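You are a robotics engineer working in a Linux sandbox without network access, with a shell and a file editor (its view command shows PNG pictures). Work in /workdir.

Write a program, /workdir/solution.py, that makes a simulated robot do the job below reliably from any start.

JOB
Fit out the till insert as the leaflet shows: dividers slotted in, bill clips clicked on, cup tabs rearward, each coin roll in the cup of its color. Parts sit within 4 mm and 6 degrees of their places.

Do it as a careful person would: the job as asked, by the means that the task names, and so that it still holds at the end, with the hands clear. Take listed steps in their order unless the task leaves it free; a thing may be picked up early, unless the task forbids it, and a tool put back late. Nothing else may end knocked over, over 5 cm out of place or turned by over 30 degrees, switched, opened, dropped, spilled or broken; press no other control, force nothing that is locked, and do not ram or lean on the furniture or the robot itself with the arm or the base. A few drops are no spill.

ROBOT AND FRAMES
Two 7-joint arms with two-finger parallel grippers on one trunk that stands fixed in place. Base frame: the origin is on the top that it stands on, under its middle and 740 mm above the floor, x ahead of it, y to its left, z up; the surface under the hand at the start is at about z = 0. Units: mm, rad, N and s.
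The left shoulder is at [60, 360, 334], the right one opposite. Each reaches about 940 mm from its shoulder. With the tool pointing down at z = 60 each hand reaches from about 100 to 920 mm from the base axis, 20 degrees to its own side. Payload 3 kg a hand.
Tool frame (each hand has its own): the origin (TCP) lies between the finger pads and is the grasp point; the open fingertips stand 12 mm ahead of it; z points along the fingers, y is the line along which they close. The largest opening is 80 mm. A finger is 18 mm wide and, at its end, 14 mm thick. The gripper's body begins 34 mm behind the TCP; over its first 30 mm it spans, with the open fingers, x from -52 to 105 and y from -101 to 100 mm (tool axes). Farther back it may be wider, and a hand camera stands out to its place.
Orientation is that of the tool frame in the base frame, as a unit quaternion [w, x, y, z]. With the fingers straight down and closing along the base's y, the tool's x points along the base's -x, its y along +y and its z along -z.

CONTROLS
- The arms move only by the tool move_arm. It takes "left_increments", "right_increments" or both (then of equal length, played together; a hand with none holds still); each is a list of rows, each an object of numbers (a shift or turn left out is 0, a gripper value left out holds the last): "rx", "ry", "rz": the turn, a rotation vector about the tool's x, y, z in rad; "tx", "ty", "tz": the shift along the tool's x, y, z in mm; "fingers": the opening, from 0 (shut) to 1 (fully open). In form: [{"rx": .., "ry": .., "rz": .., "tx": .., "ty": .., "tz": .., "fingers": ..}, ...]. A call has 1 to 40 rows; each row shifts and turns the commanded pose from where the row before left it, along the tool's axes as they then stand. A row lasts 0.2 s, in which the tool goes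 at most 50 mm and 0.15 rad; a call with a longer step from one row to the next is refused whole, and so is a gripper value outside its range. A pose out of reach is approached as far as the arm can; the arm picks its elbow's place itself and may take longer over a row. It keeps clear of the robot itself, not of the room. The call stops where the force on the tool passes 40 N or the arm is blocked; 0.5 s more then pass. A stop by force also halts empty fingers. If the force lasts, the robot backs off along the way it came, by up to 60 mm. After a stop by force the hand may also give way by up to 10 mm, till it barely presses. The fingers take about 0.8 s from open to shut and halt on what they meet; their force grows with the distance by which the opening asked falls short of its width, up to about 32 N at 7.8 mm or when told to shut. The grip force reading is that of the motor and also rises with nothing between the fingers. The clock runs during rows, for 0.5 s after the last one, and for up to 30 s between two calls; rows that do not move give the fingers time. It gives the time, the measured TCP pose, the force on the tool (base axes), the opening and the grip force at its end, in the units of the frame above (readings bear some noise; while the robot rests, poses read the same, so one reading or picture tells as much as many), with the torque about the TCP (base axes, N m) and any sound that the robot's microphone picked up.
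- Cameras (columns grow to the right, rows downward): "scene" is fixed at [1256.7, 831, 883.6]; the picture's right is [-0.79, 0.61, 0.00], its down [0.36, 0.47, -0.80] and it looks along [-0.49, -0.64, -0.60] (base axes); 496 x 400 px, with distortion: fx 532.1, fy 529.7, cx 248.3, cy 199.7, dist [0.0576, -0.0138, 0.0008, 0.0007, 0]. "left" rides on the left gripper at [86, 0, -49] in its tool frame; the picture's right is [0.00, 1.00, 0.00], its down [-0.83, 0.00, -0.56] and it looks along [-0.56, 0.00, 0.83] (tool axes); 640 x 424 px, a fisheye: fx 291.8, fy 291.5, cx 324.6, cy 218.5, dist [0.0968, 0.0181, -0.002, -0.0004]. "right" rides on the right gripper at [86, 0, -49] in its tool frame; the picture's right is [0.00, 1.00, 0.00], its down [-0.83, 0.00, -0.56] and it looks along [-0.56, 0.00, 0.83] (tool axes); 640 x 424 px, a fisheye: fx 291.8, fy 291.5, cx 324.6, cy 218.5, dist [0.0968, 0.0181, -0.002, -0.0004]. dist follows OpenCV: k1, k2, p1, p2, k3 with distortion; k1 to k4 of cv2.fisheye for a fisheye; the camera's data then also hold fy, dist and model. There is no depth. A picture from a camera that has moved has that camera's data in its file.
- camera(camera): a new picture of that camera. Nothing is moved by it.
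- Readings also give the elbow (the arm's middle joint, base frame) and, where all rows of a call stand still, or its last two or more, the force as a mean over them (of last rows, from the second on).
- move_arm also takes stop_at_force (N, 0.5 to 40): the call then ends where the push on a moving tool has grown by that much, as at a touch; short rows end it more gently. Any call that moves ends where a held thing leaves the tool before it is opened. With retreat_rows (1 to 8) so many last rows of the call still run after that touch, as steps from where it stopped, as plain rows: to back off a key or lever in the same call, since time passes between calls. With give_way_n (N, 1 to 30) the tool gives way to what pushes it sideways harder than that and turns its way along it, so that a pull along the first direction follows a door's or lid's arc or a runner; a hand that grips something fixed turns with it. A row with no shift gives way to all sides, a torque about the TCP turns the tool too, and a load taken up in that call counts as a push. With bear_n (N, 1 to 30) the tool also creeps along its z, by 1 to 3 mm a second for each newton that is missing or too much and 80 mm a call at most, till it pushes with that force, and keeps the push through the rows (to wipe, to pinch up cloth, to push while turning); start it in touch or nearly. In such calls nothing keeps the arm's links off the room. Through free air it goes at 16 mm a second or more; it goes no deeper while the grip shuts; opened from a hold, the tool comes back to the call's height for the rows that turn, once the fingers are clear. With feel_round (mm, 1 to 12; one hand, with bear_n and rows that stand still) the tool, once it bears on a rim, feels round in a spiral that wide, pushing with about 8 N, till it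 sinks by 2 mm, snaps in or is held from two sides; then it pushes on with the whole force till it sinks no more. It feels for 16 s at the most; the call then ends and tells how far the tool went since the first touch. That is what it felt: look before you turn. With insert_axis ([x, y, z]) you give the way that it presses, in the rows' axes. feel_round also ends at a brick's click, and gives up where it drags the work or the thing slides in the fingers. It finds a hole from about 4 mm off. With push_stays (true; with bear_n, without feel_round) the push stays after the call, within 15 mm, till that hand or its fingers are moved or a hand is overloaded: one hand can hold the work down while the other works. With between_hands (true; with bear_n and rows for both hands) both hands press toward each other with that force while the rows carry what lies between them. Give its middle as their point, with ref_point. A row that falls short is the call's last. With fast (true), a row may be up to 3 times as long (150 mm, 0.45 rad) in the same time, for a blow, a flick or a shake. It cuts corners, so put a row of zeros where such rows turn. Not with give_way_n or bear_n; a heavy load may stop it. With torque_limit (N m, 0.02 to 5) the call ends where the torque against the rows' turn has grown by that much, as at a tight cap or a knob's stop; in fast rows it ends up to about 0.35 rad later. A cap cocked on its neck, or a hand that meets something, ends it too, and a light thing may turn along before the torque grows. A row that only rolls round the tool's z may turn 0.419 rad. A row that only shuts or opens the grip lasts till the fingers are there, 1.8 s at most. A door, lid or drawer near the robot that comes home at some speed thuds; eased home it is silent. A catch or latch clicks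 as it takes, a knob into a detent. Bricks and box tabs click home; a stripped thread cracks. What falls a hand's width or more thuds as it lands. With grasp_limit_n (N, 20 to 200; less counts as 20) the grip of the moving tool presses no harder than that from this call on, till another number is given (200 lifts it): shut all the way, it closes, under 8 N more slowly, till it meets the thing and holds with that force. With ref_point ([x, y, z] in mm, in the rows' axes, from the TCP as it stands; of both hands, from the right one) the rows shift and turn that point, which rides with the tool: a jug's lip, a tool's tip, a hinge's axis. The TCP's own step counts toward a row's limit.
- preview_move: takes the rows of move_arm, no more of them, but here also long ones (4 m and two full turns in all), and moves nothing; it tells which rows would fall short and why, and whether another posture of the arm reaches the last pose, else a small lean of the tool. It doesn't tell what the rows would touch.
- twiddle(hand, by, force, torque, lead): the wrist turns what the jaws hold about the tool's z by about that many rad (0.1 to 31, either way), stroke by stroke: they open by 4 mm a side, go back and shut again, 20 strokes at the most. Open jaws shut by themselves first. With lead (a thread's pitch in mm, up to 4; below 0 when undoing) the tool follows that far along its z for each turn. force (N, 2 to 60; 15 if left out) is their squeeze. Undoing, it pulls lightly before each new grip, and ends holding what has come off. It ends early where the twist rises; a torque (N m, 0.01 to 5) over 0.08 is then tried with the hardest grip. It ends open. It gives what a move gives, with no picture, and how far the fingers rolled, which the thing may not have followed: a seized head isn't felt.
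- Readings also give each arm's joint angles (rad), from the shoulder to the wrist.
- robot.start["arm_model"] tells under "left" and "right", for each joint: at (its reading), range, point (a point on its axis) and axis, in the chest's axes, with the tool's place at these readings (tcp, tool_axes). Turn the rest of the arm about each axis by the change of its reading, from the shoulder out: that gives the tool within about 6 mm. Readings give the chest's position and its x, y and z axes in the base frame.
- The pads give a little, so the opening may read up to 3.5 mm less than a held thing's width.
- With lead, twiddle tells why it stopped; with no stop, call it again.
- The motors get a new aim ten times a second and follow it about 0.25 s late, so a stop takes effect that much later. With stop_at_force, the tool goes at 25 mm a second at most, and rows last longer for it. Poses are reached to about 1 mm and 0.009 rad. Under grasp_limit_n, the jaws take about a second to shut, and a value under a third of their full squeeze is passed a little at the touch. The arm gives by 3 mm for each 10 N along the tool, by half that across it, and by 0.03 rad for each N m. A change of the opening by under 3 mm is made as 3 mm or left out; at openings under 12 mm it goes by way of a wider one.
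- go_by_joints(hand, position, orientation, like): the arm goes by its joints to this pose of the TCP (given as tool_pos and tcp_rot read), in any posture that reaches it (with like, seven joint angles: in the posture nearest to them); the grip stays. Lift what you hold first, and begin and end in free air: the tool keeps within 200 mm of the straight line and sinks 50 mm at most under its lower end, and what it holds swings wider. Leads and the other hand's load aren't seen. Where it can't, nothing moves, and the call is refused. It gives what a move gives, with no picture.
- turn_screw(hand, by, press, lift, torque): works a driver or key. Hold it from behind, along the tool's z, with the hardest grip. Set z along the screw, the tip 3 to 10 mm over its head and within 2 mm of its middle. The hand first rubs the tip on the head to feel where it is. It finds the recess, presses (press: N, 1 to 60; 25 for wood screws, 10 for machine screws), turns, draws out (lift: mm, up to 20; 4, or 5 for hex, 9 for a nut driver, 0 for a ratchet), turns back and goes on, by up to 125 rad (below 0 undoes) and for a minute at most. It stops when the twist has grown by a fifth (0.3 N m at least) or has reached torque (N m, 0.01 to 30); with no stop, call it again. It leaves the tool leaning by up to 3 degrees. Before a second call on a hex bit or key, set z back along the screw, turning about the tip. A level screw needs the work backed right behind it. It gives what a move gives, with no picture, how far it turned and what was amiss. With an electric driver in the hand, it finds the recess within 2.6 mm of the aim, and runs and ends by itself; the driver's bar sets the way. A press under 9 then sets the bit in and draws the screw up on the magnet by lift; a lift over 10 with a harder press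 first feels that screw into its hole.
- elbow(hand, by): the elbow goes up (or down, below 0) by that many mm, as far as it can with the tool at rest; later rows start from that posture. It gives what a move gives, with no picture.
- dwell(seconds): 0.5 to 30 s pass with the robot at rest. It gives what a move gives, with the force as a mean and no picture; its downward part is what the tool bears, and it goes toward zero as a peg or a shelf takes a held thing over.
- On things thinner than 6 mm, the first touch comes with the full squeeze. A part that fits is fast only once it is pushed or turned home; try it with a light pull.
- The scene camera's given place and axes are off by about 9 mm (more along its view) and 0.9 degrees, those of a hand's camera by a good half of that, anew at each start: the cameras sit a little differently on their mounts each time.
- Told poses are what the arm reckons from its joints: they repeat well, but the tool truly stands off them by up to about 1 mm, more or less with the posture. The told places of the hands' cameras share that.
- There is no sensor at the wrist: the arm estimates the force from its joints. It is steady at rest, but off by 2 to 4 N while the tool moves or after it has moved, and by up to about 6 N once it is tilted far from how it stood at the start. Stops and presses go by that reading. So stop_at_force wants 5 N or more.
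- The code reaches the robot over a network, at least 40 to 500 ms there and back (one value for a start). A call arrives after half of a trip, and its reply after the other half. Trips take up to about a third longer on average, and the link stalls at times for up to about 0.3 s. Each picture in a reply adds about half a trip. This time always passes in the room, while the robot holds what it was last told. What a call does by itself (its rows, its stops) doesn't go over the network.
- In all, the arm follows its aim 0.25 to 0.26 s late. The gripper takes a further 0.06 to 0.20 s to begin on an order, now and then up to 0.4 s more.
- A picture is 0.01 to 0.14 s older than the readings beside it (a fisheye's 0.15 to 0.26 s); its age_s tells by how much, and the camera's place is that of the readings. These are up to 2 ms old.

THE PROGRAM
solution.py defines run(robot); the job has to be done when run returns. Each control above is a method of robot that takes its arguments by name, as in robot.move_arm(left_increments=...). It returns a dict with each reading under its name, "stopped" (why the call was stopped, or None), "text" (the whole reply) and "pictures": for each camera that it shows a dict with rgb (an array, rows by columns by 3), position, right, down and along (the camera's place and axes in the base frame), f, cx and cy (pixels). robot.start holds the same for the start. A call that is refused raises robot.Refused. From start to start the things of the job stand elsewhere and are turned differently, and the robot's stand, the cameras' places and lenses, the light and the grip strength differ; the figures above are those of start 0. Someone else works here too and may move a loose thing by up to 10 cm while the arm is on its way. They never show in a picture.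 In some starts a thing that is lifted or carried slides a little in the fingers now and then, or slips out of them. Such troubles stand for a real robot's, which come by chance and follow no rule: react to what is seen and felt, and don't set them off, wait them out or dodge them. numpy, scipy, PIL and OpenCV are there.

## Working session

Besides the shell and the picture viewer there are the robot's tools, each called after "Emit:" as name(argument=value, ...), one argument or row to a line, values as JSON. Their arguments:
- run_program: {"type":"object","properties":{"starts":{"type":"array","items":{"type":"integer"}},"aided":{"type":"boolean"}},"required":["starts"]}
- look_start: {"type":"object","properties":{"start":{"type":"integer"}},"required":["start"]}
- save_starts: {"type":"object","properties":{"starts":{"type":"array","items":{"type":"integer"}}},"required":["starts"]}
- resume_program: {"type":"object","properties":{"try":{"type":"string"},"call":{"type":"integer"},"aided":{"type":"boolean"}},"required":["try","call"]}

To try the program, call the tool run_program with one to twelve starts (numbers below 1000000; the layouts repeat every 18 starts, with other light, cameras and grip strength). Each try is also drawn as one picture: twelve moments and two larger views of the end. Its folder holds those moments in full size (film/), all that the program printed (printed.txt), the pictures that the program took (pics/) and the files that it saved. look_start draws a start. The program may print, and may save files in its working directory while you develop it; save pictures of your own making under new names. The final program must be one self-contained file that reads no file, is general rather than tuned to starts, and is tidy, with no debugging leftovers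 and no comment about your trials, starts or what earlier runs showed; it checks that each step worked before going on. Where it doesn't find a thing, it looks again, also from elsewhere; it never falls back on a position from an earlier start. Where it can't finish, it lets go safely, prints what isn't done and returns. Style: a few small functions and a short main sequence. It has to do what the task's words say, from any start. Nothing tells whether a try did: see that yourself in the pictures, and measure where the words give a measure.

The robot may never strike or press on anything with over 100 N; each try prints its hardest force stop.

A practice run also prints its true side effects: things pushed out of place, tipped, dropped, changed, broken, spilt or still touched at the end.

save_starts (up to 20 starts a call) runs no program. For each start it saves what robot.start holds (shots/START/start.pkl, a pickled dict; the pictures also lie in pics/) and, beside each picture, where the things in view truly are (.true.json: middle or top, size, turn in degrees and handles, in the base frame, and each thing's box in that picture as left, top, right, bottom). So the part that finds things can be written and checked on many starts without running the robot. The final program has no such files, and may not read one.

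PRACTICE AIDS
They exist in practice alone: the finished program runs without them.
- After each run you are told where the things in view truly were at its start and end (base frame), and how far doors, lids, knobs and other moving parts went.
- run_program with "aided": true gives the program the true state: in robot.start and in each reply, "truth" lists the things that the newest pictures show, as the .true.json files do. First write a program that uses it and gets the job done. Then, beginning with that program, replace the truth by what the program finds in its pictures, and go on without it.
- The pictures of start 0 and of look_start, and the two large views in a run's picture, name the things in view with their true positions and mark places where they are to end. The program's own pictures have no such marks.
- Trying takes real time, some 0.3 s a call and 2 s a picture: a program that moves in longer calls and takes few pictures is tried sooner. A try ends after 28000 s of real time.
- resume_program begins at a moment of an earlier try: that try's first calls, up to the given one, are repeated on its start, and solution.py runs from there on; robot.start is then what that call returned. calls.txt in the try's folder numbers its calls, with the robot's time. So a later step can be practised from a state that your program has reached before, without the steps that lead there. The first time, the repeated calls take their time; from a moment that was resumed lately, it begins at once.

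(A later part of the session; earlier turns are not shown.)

```bash
cd /workdir && cat src/a_geom.py src/b_shapes.py src/c_view.py
```

```text
"""Fit out the till insert: long divider, short dividers, bill clips, coin cups, coin rolls.

Parts are found by matching their known shapes to the hand cameras' pictures. Each one is picked,
measured in the hand against the insert, seated by touch, and then looked at in its place. After a
mishap the hands are freed, everything is looked for anew and the step is tried again.

Poses are 4x4 matrices in the base frame; lengths are in mm and angles in degrees.
"""
import collections
import contextlib
import functools
import itertools

import cv2
import numpy as np
from scipy import fft
from scipy.spatial.transform import Rotation

inv, norm = np.linalg.inv, np.linalg.norm


class Trouble(Exception):
    """A step did not work."""


# ---------------------------------------------------------------- poses

def pose(x=0.0, y=0.0, z=0.0, yaw=0.0, pitch=0.0, roll=0.0):
    T = np.eye(4)
    T[:3, :3] = Rotation.from_euler("ZYX", [yaw, pitch, roll], degrees=True).as_matrix()
    T[:3, 3] = x, y, z
    return T


def nudge(step):
    """The pose made of a shift (mm) and a rotation vector (degrees)."""
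    T = pose(*step[:3])
    T[:3, :3] = Rotation.from_rotvec(step[3:], degrees=True).as_matrix()
    return T


def step_between(A, B):
    """The nudge, in A's axes, that leads from A to B."""
    D = inv(A) @ B
    return np.r_[D[:3, 3], Rotation.from_matrix(D[:3, :3]).as_rotvec(degrees=True)]


def apart(A, B):
    """Distance and angle between two poses."""
    step = step_between(A, B)
    return norm(step[:3]), norm(step[3:])


def near(A, B, distance, angle):
    return bool(np.all(np.less(apart(A, B), (distance, angle))))


def place(T, points):
    """Points given in T's axes, in the outer ones."""
    return np.asarray(points, float) @ T[:3, :3].T + T[:3, 3]


def raised(T, height):
    return pose(z=height) @ T


def pointing(way):
    """The yaw and pitch that turn x this way."""
    return np.degrees([np.arctan2(way[1], way[0]), -np.arctan2(way[2], norm(way[:2]))])


def levelled(T):
    """The pose set flat on the table."""
    return pose(*T[:2, 3], 0, pointing(T[:3, 0])[0])


def unit(v):
    return v / (norm(v, axis=-1, keepdims=True) + 1e-12)


# ---------------------------------------------------------------- shapes

TRAY_FLOOR = 4.0


def box(x0, x1, y0, y1, z0, z1, frame=np.eye(4)):
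    """A solid block, as the pose of its middle and its half sizes."""
    low, high = np.array([x0, y0, z0], float), np.array([x1, y1, z1], float)
    return frame @ pose(*(low + high) / 2), abs(high - low) / 2


def box_lines(block, bottom=True):
    """The block's edges, with or without those round its bottom."""
    T, half = block
    corners = [np.array(c) for c in itertools.product((-1, 1), repeat=3)]
    return [place(T, [a * half, b * half]) for a, b in itertools.combinations(corners, 2)
            if (a != b).sum() == 1 and (bottom or a[2] + b[2] >= 0)]


def rectangle(x0, x1, y0, y1, z):
    ring = [(x0, y0, z), (x1, y0, z), (x1, y1, z), (x0, y1, z)]
    return [np.array([ring[i - 1], ring[i]], float) for i in range(4)]


def dots(lines, spacing):
    """Points along the lines, and the direction of the line at each."""
    points, ways = [], []
    for a, b in lines:
        count = max(1, round((norm(b - a) - 2) / spacing))
        points += [a + (b - a) * (i + 0.75) / (count + 0.5) for i in range(count)]
        ways += [unit(b - a)] * count
    return np.array(points), np.array(ways)


def hidden(points, eye, blocks):
    """Which points have one of the blocks between them and the eye."""
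    covered = np.zeros(len(points), bool)
    for T, half in blocks:
        start, way = T[:3, :3].T @ (points - T[:3, 3]).T, T[:3, :3].T @ (eye - points).T + 1e-9
        a, b = (0.2 - half[:, None] - start) / way, (half[:, None] - 0.2 - start) / way
        enter, leave = np.minimum(a, b).max(0), np.maximum(a, b).min(0)
        covered |= (leave > np.maximum(enter, 0)) & (enter < 1)
    return covered


def gap(points, blocks):
    """The least distance from any of the points to any of the blocks; below 0 inside one."""
    least = np.inf
    for T, half in blocks:
        out = abs((points - T[:3, 3]) @ T[:3, :3]) - half
        least = min(least, (norm(np.maximum(out, 0), axis=1) + np.minimum(out.max(1), 0)).min())
    return least


def lattice(xs, ys, zs):
    return np.stack(np.meshgrid(xs, ys, zs, indexing="ij"), -1).reshape(-1, 3).astype(float)


def corners_of(blocks):
    return np.concatenate([place(T, lattice(*np.outer(half, (-1, 1)))) for T, half in blocks])


class Shape:
    """A part made of blocks: the lines that show on it, points of known colour, and the poses it may rest in."""
    cue = "light"

    def __init__(self, blocks, lines, spacing, paint, rests):
        self.blocks, self.paint, self.rests, self.corners = blocks, paint, rests, corners_of(blocks)
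        self.points, self.ways = dots(lines, spacing)
        self.size = norm(self.points[:, :2], axis=1).max()

    def outline(self, eye):
        """Points on the lines that are seen from the eye, and the lines' directions."""
        seen = ~hidden(self.points, eye, self.blocks)
        return self.points[seen], self.ways[seen]


class RollShape:
    """A coin roll along x, with a paper band near each end and a coin showing there.

    Being round, it is outlined by tint, not by shade.
    """
    cue, size = "tint", 33

    def __init__(self, colour):
        self.radius = r = DIAMETERS[colour] / 2
        self.blocks, self.rests = [box(-33, 33, -r, r, -r, r)], [pose(z=TRAY_FLOOR + r)]
        self.corners = corners_of(self.blocks)
        self.paint = [(colour, lattice((-16, -8, 0, 8, 16), (-0.6 * r, 0.6 * r), [0.5 * r]))]
        self.paint += [("tan", lattice((-26, 26), (-0.3 * r, 0, 0.3 * r), [r]))]

    def outline(self, eye):
        r, facing = self.radius + 0.4, np.arctan2(eye[2], eye[1])
        reach = np.arccos(min(r / norm(eye[1:]), 1))
        sides = [np.array([[x, r * np.cos(a), r * np.sin(a)] for x in (-22, 22)])
                 for a in (facing - reach, facing + reach)]
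        turn = facing + reach * np.linspace(-0.75, 0.75, 7)
        rings = [np.c_[np.full(7, x), r * np.cos(turn), r * np.sin(turn)] for x in (-29.3, -22.3, 22.3, 29.3)]
        if abs(eye[0]) > 33 + 0.3 * norm(eye[1:]):
            turn = np.linspace(0, 2 * np.pi, 17)
            rings.append(np.c_[np.full(17, np.sign(eye[0]) * 32.8), 0.665 * r * np.cos(turn), 0.665 * r * np.sin(turn)])
        return dots(sides + [ring[i:i + 2] for ring in rings for i in range(len(ring) - 1)], 2.5)


# Insert: origin on the table under its middle, x toward the cups, the ledge with the studs at -x.
WALL_TOP, FLOOR, INSIDE = 36.0, 5.0, 116.0
LEDGE_X, SLOT_X, CUP_X, STUD_X, FRONT_X = -123.7, 44.2, 95.0, -133.5, 138.5
SLOT_YS, STUD_YS = (-38.67, 38.67), (-77.33, 0.0, 77.33)
CUP_YS = {"blue": -87.0, "green": -29.0, "orange": 29.0, "grey": 87.0}
DIAMETERS = {"blue": 22.0, "green": 19.0, "orange": 25.0, "grey": 27.0}
# Clip: origin in the middle of its head, x toward its foot; the strip slopes down.
STRIP, FOOT = pose(9, 0, 0, pitch=20.1), pose(98.4, 0, -33.8)


def insert_shape():
    walls = [box(-143.6, LEDGE_X, -121, 121, 0, WALL_TOP), box(FRONT_X, 143.6, -121, 121, 0, WALL_TOP)]
    walls += [box(-143.6, 143.6, s * INSIDE, s * 121, 0, WALL_TOP) for s in (-1, 1)]
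    studs = [box(STUD_X - 2.85, STUD_X + 2.85, y - 2.85, y + 2.85, WALL_TOP, 42.7) for y in STUD_YS]
    lines = rectangle(-143.6, 143.6, -121, 121, WALL_TOP) + 2 * sum((box_lines(stud, False) for stud in studs), [])
    for z in (FLOOR, WALL_TOP):
        lines += rectangle(LEDGE_X, FRONT_X, -INSIDE, INSIDE, z)
    for y in CUP_YS.values():
        lines += rectangle(CUP_X - 12.1, CUP_X + 12.1, y - 16.1, y + 16.1, FLOOR + 0.7)
    for s, t in itertools.product((-1, 1), repeat=2):
        lines += rectangle(SLOT_X + t * 3, SLOT_X + t * 6, s * INSIDE, s * (INSIDE - 5.8), 36.6)
        lines += rectangle(LEDGE_X, LEDGE_X + 5.8, s * SLOT_YS[1] + t * 3, s * SLOT_YS[1] + t * 6, 36.6)
    patch = lattice((-6, 0, 6), (-9, 0, 9), [FLOOR])
    return Shape(walls + studs, lines, 6, [(c, patch + (CUP_X, y, 0)) for c, y in CUP_YS.items()], [pose()])


def divider_shape(length, rib_places=()):
    """Along x, origin under its middle; the ribs are on its +y face."""
    plate = box(-length / 2, length / 2, -2, 2, 0, 36)
    ribs = [box(x + s * 2.5, x + s * 5.6, 2, 7, 0, 33) for x in rib_places for s in (-1, 1)]
    ends = [line for line in box_lines(plate, False) if line[0, 0] == line[1, 0]]
    lines = box_lines(plate, False) + 2 * ends + sum((box_lines(rib, False) for rib in ribs), [])
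    top, end = lattice(np.linspace(-0.48, 0.48, 24) * length, [0], [36]), lattice((5, 8, 11, 14), [0], [0])
    paint = [("bright", top), ("bright", top[:4]), ("bright", top[-4:])]
    paint += [("dim", s * end + (s * length / 2, 0, 36)) for s in (-1, 1)]
    return Shape([plate] + ribs, lines, 4, paint, [pose(z=TRAY_FLOOR)])


def rib_tops_shape():
    """The short lines across the tops of the long divider's ribs, which tell its two faces apart."""
    lines = [np.array([[x + off, y, 35] for y in (2.5, 8)]) for x in SLOT_YS for off in (-5.6, -3, 3, 5.6)]
    return Shape(divider_shape(231).blocks, lines, 1.2, [], [])


def clip_shape():
    head, foot = box(-8.8, 8.8, -9.9, 9.9, -7.8, 7.8), box(-5.9, 5.9, -8.7, 8.7, -3.9, 3.9, FOOT)
    strip = box(0, 88.8, -7, 7, -1.5, 1.5, STRIP)
    along = [line for line in box_lines(strip) if norm(line[1] - line[0]) > 50]
    paint = [("red", lattice((-5, 4), (-6, 6), (-4, 4))), ("red", place(FOOT, lattice([1], (-5, -2, 2, 5), [0])))]
    rests = [pose(z=43), pose(z=13, pitch=-19), pose(z=14, roll=90), pose(z=14, roll=-90)]
    return Shape([head, foot, strip], 2 * box_lines(head) + box_lines(foot) + along, 3.5, paint, rests)


def cup_shape(colour):
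    """Origin under its middle, tab at -x."""
    floor, tab = box(-38, 38, -24, 24, 0, 4), box(-42, -37, -14.6, 14.6, 30, 54)
    walls = [box(-42, 42, s * 25, s * 28, 8, 30) for s in (-1, 1)]
    walls += [box(s * 39, s * 42, -28, 28, 8, 30) for s in (-1, 1)]
    lines = rectangle(-42, 42, -28, 28, 30) + rectangle(-39, 39, -25, 25, 30) + 2 * box_lines(tab, False)
    lines += [np.array([[-39, y, 15.2], [39, y, 15.2]]) for y in (-25, 25)]
    paint = [(colour, lattice(range(-30, 31, 15), (-21, -14, 14, 21), [26]))]
    return Shape(walls + [floor, tab], lines, 4, paint, [pose(z=TRAY_FLOOR)])


def tray_shape():
    """The dividers' tray, with its rim, the rail for the clips and the pegs for dividers and rolls."""
    rail = box(21.5, 37.5, -35, 119.5, 4, 35)
    pegs = [box(-114 + s * 2.5, -114 + s * 7.5, y - 6, y + 6, 4, 19) for s in (-1, 1) for y in (-85, 85)]
    pegs += [box(x - 6, x + 6, y + s * 2.5, y + s * 7.5, 4, 19)
             for s in (-1, 1) for x in (-19, 101) for y in (-112, -72)]
    pegs += [box(x - 5, x + 5, y - 2, y + 2, 4, 12) for x in (-66, -12) for y in (25, 55, 88, 112.4)]
    rim = [box(s * 145, s * 149, -138, 138, 0, 10) for s in (-1, 1)]
    rim += [box(-149, 149, s * 134, s * 138, 0, 10) for s in (-1, 1)]
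    lines = rectangle(-149, 149, -138, 138, 10) + sum((box_lines(block, False) for block in [rail, rail] + pegs), [])
    paint = [("brown", lattice(range(-135, 136, 45), range(-120, 121, 40), [TRAY_FLOOR]))]
    return Shape([rail] + pegs + rim, lines, 6, paint, [pose()])


SHAPES = {"insert": insert_shape(), "short divider": divider_shape(165),
          "long divider": divider_shape(231, SLOT_YS), "clip": clip_shape(), "tray": tray_shape()}
SHAPES.update({f"{colour} cup": cup_shape(colour) for colour in CUP_YS})
SHAPES.update({f"{colour} roll": RollShape(colour) for colour in CUP_YS})
RIB_TOPS = rib_tops_shape()


class Part:
    """A thing, where it is believed to be, and how well the pictures bore that out."""

    def __init__(self, name, at, score=0.0):
        self.name, self.at, self.score = name, at, score
        self.kind, self.shape = name.split()[-1], SHAPES[name]
        if self.kind == "roll":
            self.at = pose(*at[:3, 3], *pointing(at[:3, 0]))

    def blocks(self):
        return [(self.at @ T, half) for T, half in self.shape.blocks]


def blocks_of(parts):
    return [block for part in parts for block in part.blocks()]


def hand_blocks(tool, opening):
    """The fingers and the gripper's body, as they stand in the way of a view."""
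    half = opening / 2
    tips = [box(-10, 10, s * (half - 0.5), s * (half + 15), -9, 13, tool) for s in (-1, 1)]
    roots = [box(-12, 12, s * (half + 6), s * (half + 28), -40, -8, tool) for s in (-1, 1)]
    return tips + roots + [box(-25, 25, -102, 102, -100, -34, tool)]


# ---------------------------------------------------------------- pictures and fitting

# Colours as (log red/green, log blue/green).
VIVID = {"blue": (-0.5, 0.6), "green": (-0.78, -0.44), "orange": (0.6, -0.52), "red": (0.85, 0.0)}
PALE = {"grey": (-0.06, 0.1), "tan": (0.1, -0.22), "brown": (0.1, -0.1)}


def likeness(rgb, colour):
    """How much each pixel has that colour, from 0 to 1."""
    logs = np.log(cv2.GaussianBlur(np.float32(rgb), (0, 0), 0.6) + 8)
    tint, light = logs[..., ::2] - logs[..., 1:2], logs.min(2)
    if colour in ("bright", "dim"):
        bright = np.clip((light - cv2.GaussianBlur(light, (0, 0), 6) - 0.08) / 0.25, 0, 1)
        return bright if colour == "bright" else 1 - bright
    if colour in PALE:
        return np.exp(-(norm(tint - np.float32(PALE[colour]), axis=-1) / 0.2) ** 2)
    u, w = VIVID[colour]
    along, aside = (tint @ np.float32(way) / (u * u + w * w) for way in ((u, w), (-w, u)))
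    return np.clip((along - 0.3) / 0.3, 0, 1) * np.exp(-(aside / (0.4 * np.maximum(along, 0.1))) ** 2)


def shading(rgb, cue):
    """The picture in which edges are sought: its light, or its tint alone."""
    if cue == "light":
        return np.sqrt(np.float32(rgb) + 10)
    logs = np.log(cv2.GaussianBlur(np.float32(rgb), (0, 0), 0.8) + 12)
    return 14 * (logs - logs.mean(2, keepdims=True))


def edge_field(image):
    """Per pixel: the edge's strength split by direction (two layers), and its whole strength plus the grain's."""
    image = cv2.GaussianBlur(image, (0, 0), 0.7)
    gx, gy = (cv2.Sobel(image, -1, *d, scale=1 / 8) for d in ((1, 0), (0, 1)))
    xx, yy, xy = (gx * gx).sum(2), (gy * gy).sum(2), (gx * gy).sum(2)
    return np.dstack([xx - yy, 2 * xy, xx + yy + 0.03 + 3 * np.percentile(xx + yy, 40)])


def lookup(image, pixels):
    pixels = pixels.astype(np.float32)
    return cv2.remap(image, pixels[..., 0], pixels[..., 1], cv2.INTER_LINEAR)


class View:
    """One fisheye picture of a hand camera. `mount` is that camera's shared mounting correction."""

    def __init__(self, picture, tool, opening, mount):
        axes = np.array([picture["right"], picture["down"], picture["along"]], float).T
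        self.told = pose(*picture["position"])
        self.told[:3, :3] = Rotation.from_matrix(axes).as_matrix()
        self.focal = np.array([picture["f"], picture["fy"]])
        self.centre = np.array([picture["cx"], picture["cy"]])
        self.lens = np.r_[picture["dist"][::-1], 1]
        self.mount, self.screens = mount, hand_blocks(tool, opening)
        self.rgb = rgb = picture["rgb"]
        self.edges = functools.cache(lambda cue: edge_field(shading(rgb, cue)))
        self.likeness = functools.cache(lambda colour: likeness(rgb, colour))

    @property
    def frame(self):
        return self.told @ self.mount

    @property
    def eye(self):
        return self.frame[:3, 3]

    def pixels(self, points):
        q = place(inv(self.frame), points)
        off = np.hypot(q[..., 0], q[..., 1]) + 1e-9
        angle = np.minimum(np.arctan2(off, q[..., 2]), 1.5)
        return q[..., :2] * (angle * np.polyval(self.lens, angle ** 2) / off)[..., None] * self.focal + self.centre

    def rays(self, pixels):
        flat = (np.asarray(pixels, float) - self.centre) / self.focal
        angle = off = norm(flat, axis=-1, keepdims=True) + 1e-9
        for _ in range(10):
            angle = off / np.polyval(self.lens, angle ** 2)
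        return np.concatenate([flat * np.sin(angle) / off, np.cos(angle)], -1) @ self.frame[:3, :3].T

    def shows(self, points, blocks=()):
        pixels, size = self.pixels(points), np.array(self.rgb.shape[1::-1])
        inside = ((pixels > 4) & (pixels < size - 5)).all(1) & (norm(pixels - self.centre, axis=1) < 340)
        return inside & ~hidden(points, self.eye, self.screens + list(blocks))


class Trace:
    """The lines of a shape in one view, with the picture's edge strength sampled across each of them."""

    def __init__(self, view, shape, at, reach, blocks=()):
        points, ways = shape.outline(place(inv(at), view.eye))
        points, ways = place(at, points), ways @ at[:3, :3].T
        seen = view.shows(points, blocks)
        self.view, self.points, self.count = view, points[seen], seen.sum()
        self.pixels = view.pixels(self.points)
        self.across = unit(view.pixels(self.points + ways[seen] / 2) - self.pixels)[:, ::-1] * [1, -1]
        self.offsets = np.arange(-reach - 1, reach + 1.01, 0.5)
        if self.count:
            along = self.across[:, None, ::-1] * [-1, 1]
            line = self.pixels[:, None] + self.across[:, None] * self.offsets[:, None]
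            field = sum(lookup(view.edges(shape.cue), line + k * along) for k in (-1.2, 0, 1.2)) / 3
            nx, ny = self.across.T[:, :, None]
            self.power = field[..., 0] * (nx * nx - ny * ny) + field[..., 1] * 2 * nx * ny
            self.clear = np.maximum(self.power, 0) / (field[..., 2] + 1e-9)

    def slopes(self, frame):
        """Pixels across each line per mm and per degree of a nudge of the points in that frame."""
        moves = [frame @ nudge(0.1 * step) @ inv(frame) for step in np.eye(6)]
        shifts = [self.view.pixels(place(move, self.points)) - self.pixels for move in moves]
        return np.array([(shift * self.across).sum(1) for shift in shifts]).T / 0.1

    def peaks(self):
        """How clear an edge runs through each sampled place."""
        top = cv2.dilate(self.power, np.ones((1, 5), np.uint8))
        return self.clear * (self.power >= top)

    def nearest(self, reach):
        """The offset of the likeliest edge at each point, and its clearness."""
        merit = (self.peaks() * np.exp(-0.8 * (self.offsets / reach) ** 2))[:, 1:-1]
        row, best = np.arange(self.count), merit.argmax(1) + 1
        a, b, c = (np.sqrt(np.maximum(self.power[row, best + k], 0)) for k in (-1, 0, 1))
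        between = np.clip(0.25 * (a - c) / np.minimum(a - 2 * b + c, -1e-6), -0.5, 0.5)
        return self.offsets[best] + between, self.peaks()[row, best]


def traces(views, shape, at, reach, blocks=()):
    return [t for t in (Trace(view, shape, at, reach, blocks) for view in views) if t.count > 3]


def solve(slopes, offsets, clearness, reach, so_far, spread):
    """Robust least squares for a step that moves the lines onto the edges, held back by `spread`."""
    step, hold = np.zeros(len(spread)), 1 / (np.asarray(spread, float) + 1e-4) ** 2
    for scale in (reach, reach / 2, reach / 3, reach / 4):
        weight = 0.3 * clearness / (1 + ((offsets - slopes @ step) / max(scale, 0.5)) ** 2) ** 2
        step = np.linalg.solve(slopes.T * weight @ slopes + np.diag(hold),
                               slopes.T * weight @ offsets - hold * so_far)
    return step


def best_guess(found, frame, spread):
    """Of many trial nudges within the spread, the one that lays most lines on edges."""
    trials = np.random.default_rng(0).uniform(-1.5, 1.5, (3000, 6)) * spread
    trials *= np.linspace(0, 1, len(trials))[:, None] ** 0.25
    merit = np.zeros(len(trials))
    for trace in found:
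        peaks = cv2.GaussianBlur(trace.peaks(), (0, 0), 2.5, sigmaY=0.01)
        columns = np.float32(2 * trace.slopes(frame)) @ np.float32(trials.T) - np.float32(2 * trace.offsets[0])
        rows = np.float32(np.arange(trace.count))[:, None] + 0 * columns
        merit += cv2.remap(np.float32(peaks), columns, rows, cv2.INTER_NEAREST, borderMode=cv2.BORDER_REPLICATE).sum(0)
    return trials[merit.argmax()]


def agreement(views, shape, at, blocks=()):
    """How well the pictures bear the shape out at this pose, from 0 to 1."""
    found = traces(views, shape, at, 2, blocks)
    hits = [(t.peaks() * np.exp(-0.5 * (t.offsets / 1.2) ** 2)).max(1) for t in found]
    return float(np.concatenate(hits + [np.zeros(5)]).mean())


def fit(views, shape, at, spread, axes=None, blocks=(), search=True):
    """Fit a pose to the pictures. `spread` is how far it may be off along and about `axes` (mm, degrees)."""
    frame = pose(*at[:3, 3]) if axes is None else axes
    spread, total = np.asarray(spread, float), np.zeros(6)

    def moved():
        return frame @ nudge(total) @ inv(frame) @ at

    for share in (1, 0.35) if search else ():
        total += best_guess(traces(views, shape, moved(), 30 * share, blocks), frame @ nudge(total), spread * share)
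    for reach in (4, 3, 2, 2):
        found = traces(views, shape, moved(), reach, blocks)
        if found:
            offsets, clearness = np.concatenate([t.nearest(reach) for t in found], 1)
            slopes = np.concatenate([t.slopes(frame @ nudge(total)) for t in found])
            total += solve(slopes, offsets, clearness, reach, total, spread)
    return moved(), agreement(views, shape, moved(), blocks)


def calibrate(views, insert):
    """Find a hand camera's mounting error, and the insert's pose with it, from several views of the insert."""
    mount, spread = views[0].mount, [20, 20, 0.3, 0, 0, 5, 8, 8, 8, 1, 1, 1]
    at, so_far = insert.at, np.zeros(12)
    for reach in (16, 16, 12, 12, 8, 8, 5, 4, 3, 2, 2, 2):
        found = traces(views, insert.shape, at, reach)
        offsets, clearness = np.concatenate([t.nearest(reach) for t in found], 1)
        slopes = np.concatenate([np.c_[t.slopes(at), -t.slopes(t.view.frame)] for t in found])
        step = solve(slopes, offsets, clearness, reach, so_far, spread)
        at, mount[:] = at @ nudge(step[:6]), mount @ nudge(step[6:])
        so_far += step
    return at
```

```bash
cd /workdir && cat src/d_find.py src/e_arm.py src/f_cell.py
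```

```text
# ---------------------------------------------------------------- finding parts

GRID, REACH = 1.5, 330  # the step and the half width of the area that a search covers


def paint_match(views, shape, at, blocks=()):
    """How well the worst of the shape's colours shows at this pose."""
    worst = 1.0
    for colour, points in shape.paint:
        points = place(at, points)
        seen = [lookup(v.likeness(colour), v.pixels(points)[None])[0, v.shows(points, blocks)] for v in views]
        worst = min(worst, np.concatenate(seen + [[0.5]]).mean())
    return worst


def ribs_match(views, at, blocks):
    """How well the long divider's ribs show on the face where this pose has them."""
    return max(agreement(views, RIB_TOPS, at @ pose(x), blocks) for x in (-3, -1.5, 0, 1.5, 3))


def examine(views, name, at, spread, blocks=()):
    """The part fitted near this pose, scored by its lines and its colours."""
    at, lines = fit(views, SHAPES[name], at, spread, blocks=blocks)
    if name == "long divider":
        at = max((at, at @ pose(yaw=180)), key=lambda way_round: ribs_match(views, way_round, blocks))
    return Part(name, at, lines * min(1.0, 0.2 + 1.3 * paint_match(views, SHAPES[name], at, blocks)))


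def from_above(views, centre, height, cue, colour):
    """The views laid out on a level plane, x down the rows: edges by direction (two layers), and the colour."""
    steps = np.arange(-REACH, REACH, GRID)
    points = lattice(steps + centre[0], steps + centre[1], [height])
    total, count = 0, 0.3
    for view in views:
        pixels = view.pixels(points).reshape(len(steps), -1, 2)
        seen = view.shows(points).reshape(len(steps), -1, 1)
        edges = edge_field(lookup(shading(view.rgb, cue), pixels))
        layers = np.dstack([edges[..., :2] / edges[..., 2:], lookup(view.likeness(colour), pixels)])
        total, count = total + seen * layers, count + seen
    return cv2.GaussianBlur(np.float32(total / count), (0, 0), 0.8).transpose(2, 0, 1)


def scan(views, shape, rest, centre):
    """The likeliest poses of a shape that rests so, tried at every place and turn near the centre."""
    points, ways = shape.outline(place(inv(rest), (0, 0, 1e4)))
    points, ways = place(rest, points), ways @ rest[:3, :3].T
    colour, spots = shape.paint[0][0], place(rest, shape.paint[0][1])
    level = np.percentile(points[:, 2], 65)
    flat = (abs(points[:, 2] - level) < 12) & (abs(ways[:, 2]) < 0.7)
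    points, ways = points[flat], np.arctan2(ways[flat, 1], ways[flat, 0])
    layers = from_above(views, centre, level, shape.cue, colour)
    spectra, peaks = fft.rfft2(layers), []
    for yaw in np.arange(-180, 180, 200 / shape.size):
        double, stencils = 2 * (ways + np.radians(yaw)), np.zeros(layers.shape, np.float32)
        for stencil, where, weight in zip(stencils, (points, points, spots), (np.cos(double), -np.sin(double), 0.4)):
            cells = np.rint(-place(pose(yaw=yaw), where)[:, :2] / GRID).astype(int)
            np.add.at(stencil, tuple(cells.T), weight / len(where))
        merit = fft.irfft2((fft.rfft2(stencils) * spectra).sum(0))
        for _ in range(4):
            i, j = np.unravel_index(merit.argmax(), merit.shape)
            peaks.append((merit[i, j], pose(*(np.array([i, j]) * GRID - REACH + centre[:2]), 0, yaw) @ rest))
            merit[max(i - 12, 0):i + 12, max(j - 12, 0):j + 12] = -1
    best = []
    for _, at in sorted(peaks, key=lambda peak: -peak[0])[:80]:
        if not any(near(at, other, 15, 25) for other in best):
            best.append(at)
    return best[:12]


def red_spots(views, centre):
    """The places near the centre that look red in all views."""
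    steps = np.arange(-REACH, REACH, 3.0)
    points = lattice(steps + centre[0], steps + centre[1], np.arange(5, 62, 4))
    total, count = 0, 0
    for view in views:
        red, rows = cv2.GaussianBlur(view.likeness("red"), (0, 0), 3.5), np.split(points, len(steps))
        seen = np.concatenate([view.shows(row) for row in rows])
        found = lookup(red, np.array([view.pixels(row) for row in rows])).ravel()
        total, count = total + seen * np.log(found + 0.1), count + seen
    redness, spots = np.exp(total / np.maximum(count, 1)) * (count > 1), []
    while redness.max() > 0.25 and len(spots) < 10:
        spots.append(points[redness.argmax()])
        redness[norm((points - spots[-1]) * (1, 1, 0.6), axis=1) < 17] = 0
    return spots


def clip_guesses(spots):
    """Poses of clips that join two red spots a clip's length apart."""
    span = FOOT[:3, 3]
    return [pose(*(head + foot) / 2, *pointing(foot - head), roll) @ inv(pose(*span / 2, *pointing(span)))
            for head, foot in itertools.permutations(spots, 2) if abs(norm(foot - head) - norm(span)) < 12
            for roll in (0, 90, 180, 270)]


def best_of(parts):
    return max(parts, key=lambda part: part.score)


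def overlap(part, others):
    """Whether the part would be where one of the others is. Things on the tray don't clash with it."""
    others = [other for other in others if (other.name == "tray") == (part.name == "tray")]
    return gap(np.array([T[:3, 3] for T, _ in part.blocks()]), blocks_of(others)) < 3


def search(views, name, centre, known=()):
    """The places near the centre where the views show such a part, the best first."""
    shape = SHAPES[name]
    guesses = [at for rest in shape.rests for at in scan(views, shape, rest, centre)]
    spread = [3, 3, 3] + [200 / shape.size] * 3
    if name == "clip":
        guesses, spread = guesses + clip_guesses(red_spots(views, centre)), [3, 3, 4, 5, 5, 5]
    parts = [examine(views, name, at, spread) for at in guesses]
    if name in ("insert", "tray"):
        turns = [pose(yaw=yaw) for yaw in (0, 90, 180, 270)]
        shifts = [pose(*shift) for shift in lattice((-9, 0, 9), (-9, 0, 9), [0])]
        for moves in (turns, shifts):
            best = levelled(best_of(parts).at)
            guesses = [fit(views, shape, best @ move, [9, 9, 5, 0, 0, 2.5])[0] for move in moves]
            parts += [examine(views, name, at, spread) for at in guesses]
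    for part in parts:
        upside_down, in_the_air = part.at[2, 2] < -0.5, place(part.at, part.shape.corners)[:, 2].min() > 15
        part.score *= 0.8 ** sum((upside_down, in_the_air))
    found = []
    for part in sorted(parts, key=lambda part: -part.score):
        if not overlap(part, found + list(known)):
            found.append(part)
    return found


# ---------------------------------------------------------------- arms

DOWN = pose(pitch=180)
CAMERA = pose(86, 0, -49, pitch=-34.2)
CRUISE, CARRY = 135.0, 190.0  # the least heights at which an empty and a full hand travel


def viewpoint(target, distance, yaw, elevation):
    """The tool pose from which the hand's camera looks at the target."""
    tool = pose(yaw=yaw, pitch=elevation - 55.8) @ DOWN
    return pose(*(target - place(tool @ CAMERA, (0, 0, distance)))) @ tool


class Arm:
    """One arm: the pose last commanded (`aim`), the pose read (`tool`), and what it holds."""

    def __init__(self, robot, side):
        self.robot, self.side, self.sign = robot, side, 1 if side == "left" else -1
        self.mount, self.hold, self.parked, self.heard = np.eye(4), None, False, ""
        self.read(robot.start)
        self.aim = self.tool

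    def read(self, reply):
        self.tool = pose(*reply[f"{self.side}_tool_pos"])
        self.tool[:3, :3] = Rotation.from_quat(np.roll(reply[f"{self.side}_tcp_rot"], -1)).as_matrix()
        self.opening, self.push = reply[f"{self.side}_grip_width"], reply[f"{self.side}_wrist_force"][2]
        self.heard += reply["text"]

    def order(self, control, **arguments):
        """Give an order; says whether the arm carried it out to its end."""
        try:
            reply = control(**arguments)
            self.read(reply)
            through = not reply["stopped"] and near(self.aim, self.tool, 16, 4)
        except self.robot.Refused:
            through = False
        if not through:
            self.aim = self.tool
        return through

    def play(self, rows, **options):
        return self.order(self.robot.move_arm, **{f"{self.side}_increments": rows}, **options)

    def move(self, target, pace=30, **options):
        """Go straight to a near pose; says whether the hand got there."""
        start, whole, rows = self.aim, step_between(self.aim, target), []
        count = min(int(max(norm(whole[:3]) / pace, norm(whole[3:]) / 8)) + 1, 40)
        for share in np.arange(1, count + 1) / count:
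            then = start @ nudge(whole * share)
            step, self.aim = step_between(self.aim, then) * np.repeat([1, np.pi / 180], 3), then
            rows.append(dict(zip(("tx", "ty", "tz", "rx", "ry", "rz"), step.tolist())))
        return self.play(rows, **options)

    def bearing(self, tool):
        """The direction of the tool from the shoulder."""
        return np.degrees(np.arctan2(tool[1, 3] - 360 * self.sign, tool[0, 3] - 60))

    def winding(self, tool):
        """How far the wrist's last joint stands from the middle of its range with the tool at that pose."""
        _, _, z, w = Rotation.from_matrix((tool @ DOWN)[:3, :3]).as_quat()
        return (self.sign * (np.degrees(2 * np.arctan2(z, w)) - self.bearing(tool)) + 225) % 360 - 180

    def swing(self, target):
        """Go by the joints to a pose in free air, and end there with the elbow up."""
        like = np.radians([-self.sign * self.bearing(target), 12, 0, 126, 0, 46, self.winding(target) - 45])
        turn, self.aim = np.roll(Rotation.from_matrix(target[:3, :3]).as_quat(), 1), target
        return self.order(self.robot.go_by_joints, hand=self.side, position=target[:3, 3].tolist(),
                          orientation=turn.tolist(), like=like.tolist())

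    def cross(self, target):
        """Swing to a pose; if the joints find no way there, go by way of an upright pose midway."""
        start = self.tool
        if self.swing(target) or not near(self.tool, start, 1, 1):
            return self.aim is target
        middle = pose(*(start[:3, 3] + target[:3, 3]) / 2 + (0, 0, 30))
        yaw = self.bearing(middle) + self.sign * ((self.winding(start) + self.winding(target)) / 2 - 45)
        return all(self.swing(T) or self.move(T) for T in (middle @ pose(yaw=yaw) @ DOWN, target))

    def travel(self, target):
        """Go up, across and gently down to a pose."""
        self.parked = False
        up, over = (raised(T, max(0, (CARRY if self.hold else CRUISE) - T[2, 3])) for T in (self.aim, target))
        for go, goal in ((self.move, up), (self.cross, over), (functools.partial(self.ease, force=12), target)):
            if not near(self.aim, goal, 0.01, 0.01) and not go(goal):
                if self.hold:
                    self.hold.check()
                raise Trouble(f"the {self.side} hand did not get where it should")

    def slack(self):
        """What must be added to a pose for the tool to stand there."""
        return self.aim @ inv(self.tool)

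    def reach(self, target):
        """Go to a near pose in free air, as exactly as the arm can."""
        for _ in range(3):
            if not self.ease(self.slack() @ target, force=12):
                raise Trouble(f"the {self.side} hand was held up")
            if near(self.tool, target, 0.4, 0.2):
                break

    def ease(self, target, force=8):
        """Go slowly to a near pose; says whether the hand got there without meeting that force."""
        return self.move(target, pace=4, stop_at_force=force)

    def grip(self, opening):
        there = opening > 0 and abs(opening - self.opening) < 1
        return there or self.play([{"fingers": float(min(opening / 80, 1))}])

    def let_go(self):
        """Open the fingers a little and draw back."""
        self.hold = None
        self.grip(self.opening + 13)
        self.move(self.aim @ pose(z=-50), pace=15)

    def look(self):
        self.read(self.robot.dwell(seconds=0.5))
        return View(self.robot.camera(camera=self.side)["pictures"][self.side], self.tool, self.opening, self.mount)

    def look_at(self, target, distance, yaw, elevation):
        """A picture of the target; the yaw is given for the right arm and mirrored for the left."""
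        if not self.hold:
            self.grip(80)
        self.travel(viewpoint(target, distance, -self.sign * yaw, elevation))
        return self.look()

    def park(self):
        if not self.parked:
            self.travel(pose(450, 450 * self.sign, 300, -40 * self.sign) @ DOWN)
            self.parked = True


# ---------------------------------------------------------------- the workplace

# A part and its place in the insert's frame.
Step = collections.namedtuple("Step", "name seat")
STEPS = [Step("long divider", pose(SLOT_X, 0, FLOOR, 90))]
STEPS += [Step("short divider", pose((LEDGE_X + SLOT_X - 2) / 2, y, FLOOR)) for y in SLOT_YS]
STEPS += [Step("clip", pose(STUD_X + 0.3, y, WALL_TOP + 8)) for y in STUD_YS]
STEPS += [Step(f"{colour} cup", pose(CUP_X - 0.6, y, FLOOR)) for colour, y in CUP_YS.items()]
STEPS += [Step(f"{colour} roll", pose(CUP_X - 0.6, y, FLOOR + 4.5 + DIAMETERS[colour] / 2))
          for colour, y in CUP_YS.items()]
STAGES = [{0}, {1, 2}, {3, 4, 5}, {6, 7, 8, 9}, {10, 11, 12, 13}]  # the leaflet's order; free within a stage
LIKELY, SURE = 0.38, 0.5  # scores of a part's match


def names(numbers):
    return ", ".join(STEPS[k].name for k in sorted(numbers))


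class Cell:
    """The two arms, the insert, the numbers of the steps done, the loose things, and grasps that failed."""

    def __init__(self, robot):
        self.left, self.right = Arm(robot, "left"), Arm(robot, "right")
        self.insert, self.done, self.loose, self.failed = None, set(), [], []

    def other(self, arm):
        return self.right if arm is self.left else self.left

    def use(self, arm):
        """Get the other arm out of this one's way."""
        self.other(arm).park()
        return arm

    def arm_for(self, at):
        return self.left if at[1, 3] > self.insert.at[1, 3] else self.right

    def seated(self, but=None, insert=None):
        """The parts that have been seated, in the insert as known or as given."""
        return [Part(STEPS[k].name, (insert or self.insert).at @ STEPS[k].seat) for k in self.done - {but}]

    def around(self, part):
        """The tray and the other loose things that surely are there."""
        return [other for other in self.loose if other is not part and (other.score > SURE or other.name == "tray")]

    def fit_insert(self, views, blocks=()):
        """The insert's pose as these views show it, or None if it is not where it was."""
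        at, score = fit(views, self.insert.shape, self.insert.at, [3, 3, 0.6, 0.15, 0.15, 1],
                        blocks=blocks_of(self.seated()) + list(blocks))
        return at if score > 0.4 else None


def find_insert(cell, arm):
    """Look for the insert from above, with the other hand if this one is full."""
    arm, found = cell.use(cell.other(arm) if arm.hold else arm), []
    for x, aside, yaw in ((510, 0, 0), (510, 60, 30), (480, 100, 60)):
        target = (x, aside * arm.sign, 0)
        views = [arm.look_at(target, 400, yaw, 85)]
        for guess in filter(None, (search(views, "insert", target)[0], cell.insert)):
            found.append(examine(views, "insert", guess.at, [3, 3, 3, 1, 1, 1], blocks_of(cell.seated(insert=guess))))
        best = best_of(found)
        if best.score > 0.45:
            break
    if best.score < 0.25:
        raise Trouble("the insert is not in sight")
    cell.insert = Part("insert", levelled(best.at))


def calibrate_camera(cell, arm):
    """Look at the empty insert from five sides to find how this hand's camera sits on its mount."""
    for _ in range(3):
        middle = place(cell.insert.at, (0, 0, 20))
        views = [cell.use(arm).look_at(middle, *how)
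                 for how in ((270, 0, 85), (250, -50, 62), (250, 70, 60), (250, 170, 62), (270, 170, 85))]
        for guess in itertools.chain([cell.insert], (search([view], "insert", middle)[0] for view in views)):
            at = calibrate(views, Part("insert", levelled(guess.at)))
            scores = [agreement([view], cell.insert.shape, at) for view in views]
            if min(scores) > SURE:
                cell.insert.at = levelled(at)
                return
            arm.mount[:] = np.eye(4)
        find_insert(cell, arm)
    raise Trouble("the pictures of the insert do not agree")


def serves(parts, numbers):
    """Whether a part for one of these steps is surely among the parts."""
    return any(part.name == STEPS[k].name and part.score > SURE for part in parts for k in numbers)


def by_the_leaflet(cell, part):
    """Whether the part would be behind the insert, where the leaflet stands with its drawings of parts."""
    x, y, _ = part.at[:3, 3] - cell.insert.at[:3, 3]
    return x < -200 and abs(y) < 330


def survey(cell, numbers, turn):
    """Look over both trays for the loose parts; if one for these steps is missing, over the insert and farther out."""
    wanted = collections.Counter(["tray"] + [step.name for k, step in enumerate(STEPS) if k not in cell.done])
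    found = []
    for count, (x, y) in enumerate(((30, -290), (30, 290), (0, 0), (-80, -520), (-80, 520))):
        sure = [part for part in found if part.score > SURE]
        missing = wanted - collections.Counter(part.name for part in sure)
        if count >= 2 + any(missing[STEPS[k].name] for k in numbers) and serves(found, numbers):
            break
        centre = cell.insert.at[:3, 3] + (x, y, 0)
        arm = cell.use(cell.left if centre[1] > 0 else cell.right)
        views = [arm.look_at(centre + (20, aside, 0), 340, turn, elevation)
                 for aside, elevation in ((-80, 85), (80, 85), (0, 62))]
        for name in filter(missing.get, SHAPES):
            parts = search(views, name, centre, cell.seated() + [part for part in found if part.score > SURE])
            found += [part for part in parts if part.score > LIKELY and not by_the_leaflet(cell, part)]
    cell.loose = []
    for part in sorted(found, key=lambda part: -part.score):
        if wanted[part.name] and not overlap(part, cell.loose):
            cell.loose.append(part)
            wanted[part.name] -= 1


def offset_at_home(cell, views, k):
    """How far off its place the views show the part of step k; None unless it is in its place."""
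    name, seat = STEPS[k].name, cell.insert.at @ STEPS[k].seat
    kind, blocks = name.split()[-1], blocks_of(cell.seated(but=k) + [cell.insert])
    also = {"divider": [pose(z=15, pitch=-9), pose(z=15, pitch=9)], "roll": [pose(-4), pose(4)]}.get(kind, [])
    found = best_of(examine(views, name, seat @ move, [2.5] * 6, blocks) for move in [pose()] + also)
    off = step_between(seat, found.at)
    error = off * ((0.5, 0.5, 0.5, 0, 0.5, 0.5) if kind == "roll" else 1)
    shown = found.score > (0.47 if kind == "cup" else 0.25)
    return off if shown and norm(error[:3]) < 4 and norm(error[3:]) < 6 else None


def inspect(cell, arm, numbers):
    """Look at the insert, from more sides if need be; gives the offset of each step's part that is in place."""
    placed = {}
    for sides in (((260, 0, 82), (260, 100, 52)), ((230, 60, 80), (260, -30, 58), (260, 160, 60))):
        views = [cell.use(arm).look_at(place(cell.insert.at, (20, 0, 20)), *how) for how in sides]
        at = cell.fit_insert(views)
        if at is None:
            find_insert(cell, arm)
            continue
        cell.insert.at = levelled(at)
        offsets = {k: offset_at_home(cell, views, k) for k in numbers - set(placed)}
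        placed.update({k: off for k, off in offsets.items() if off is not None})
        if set(placed) == numbers:
            break
    return placed
```

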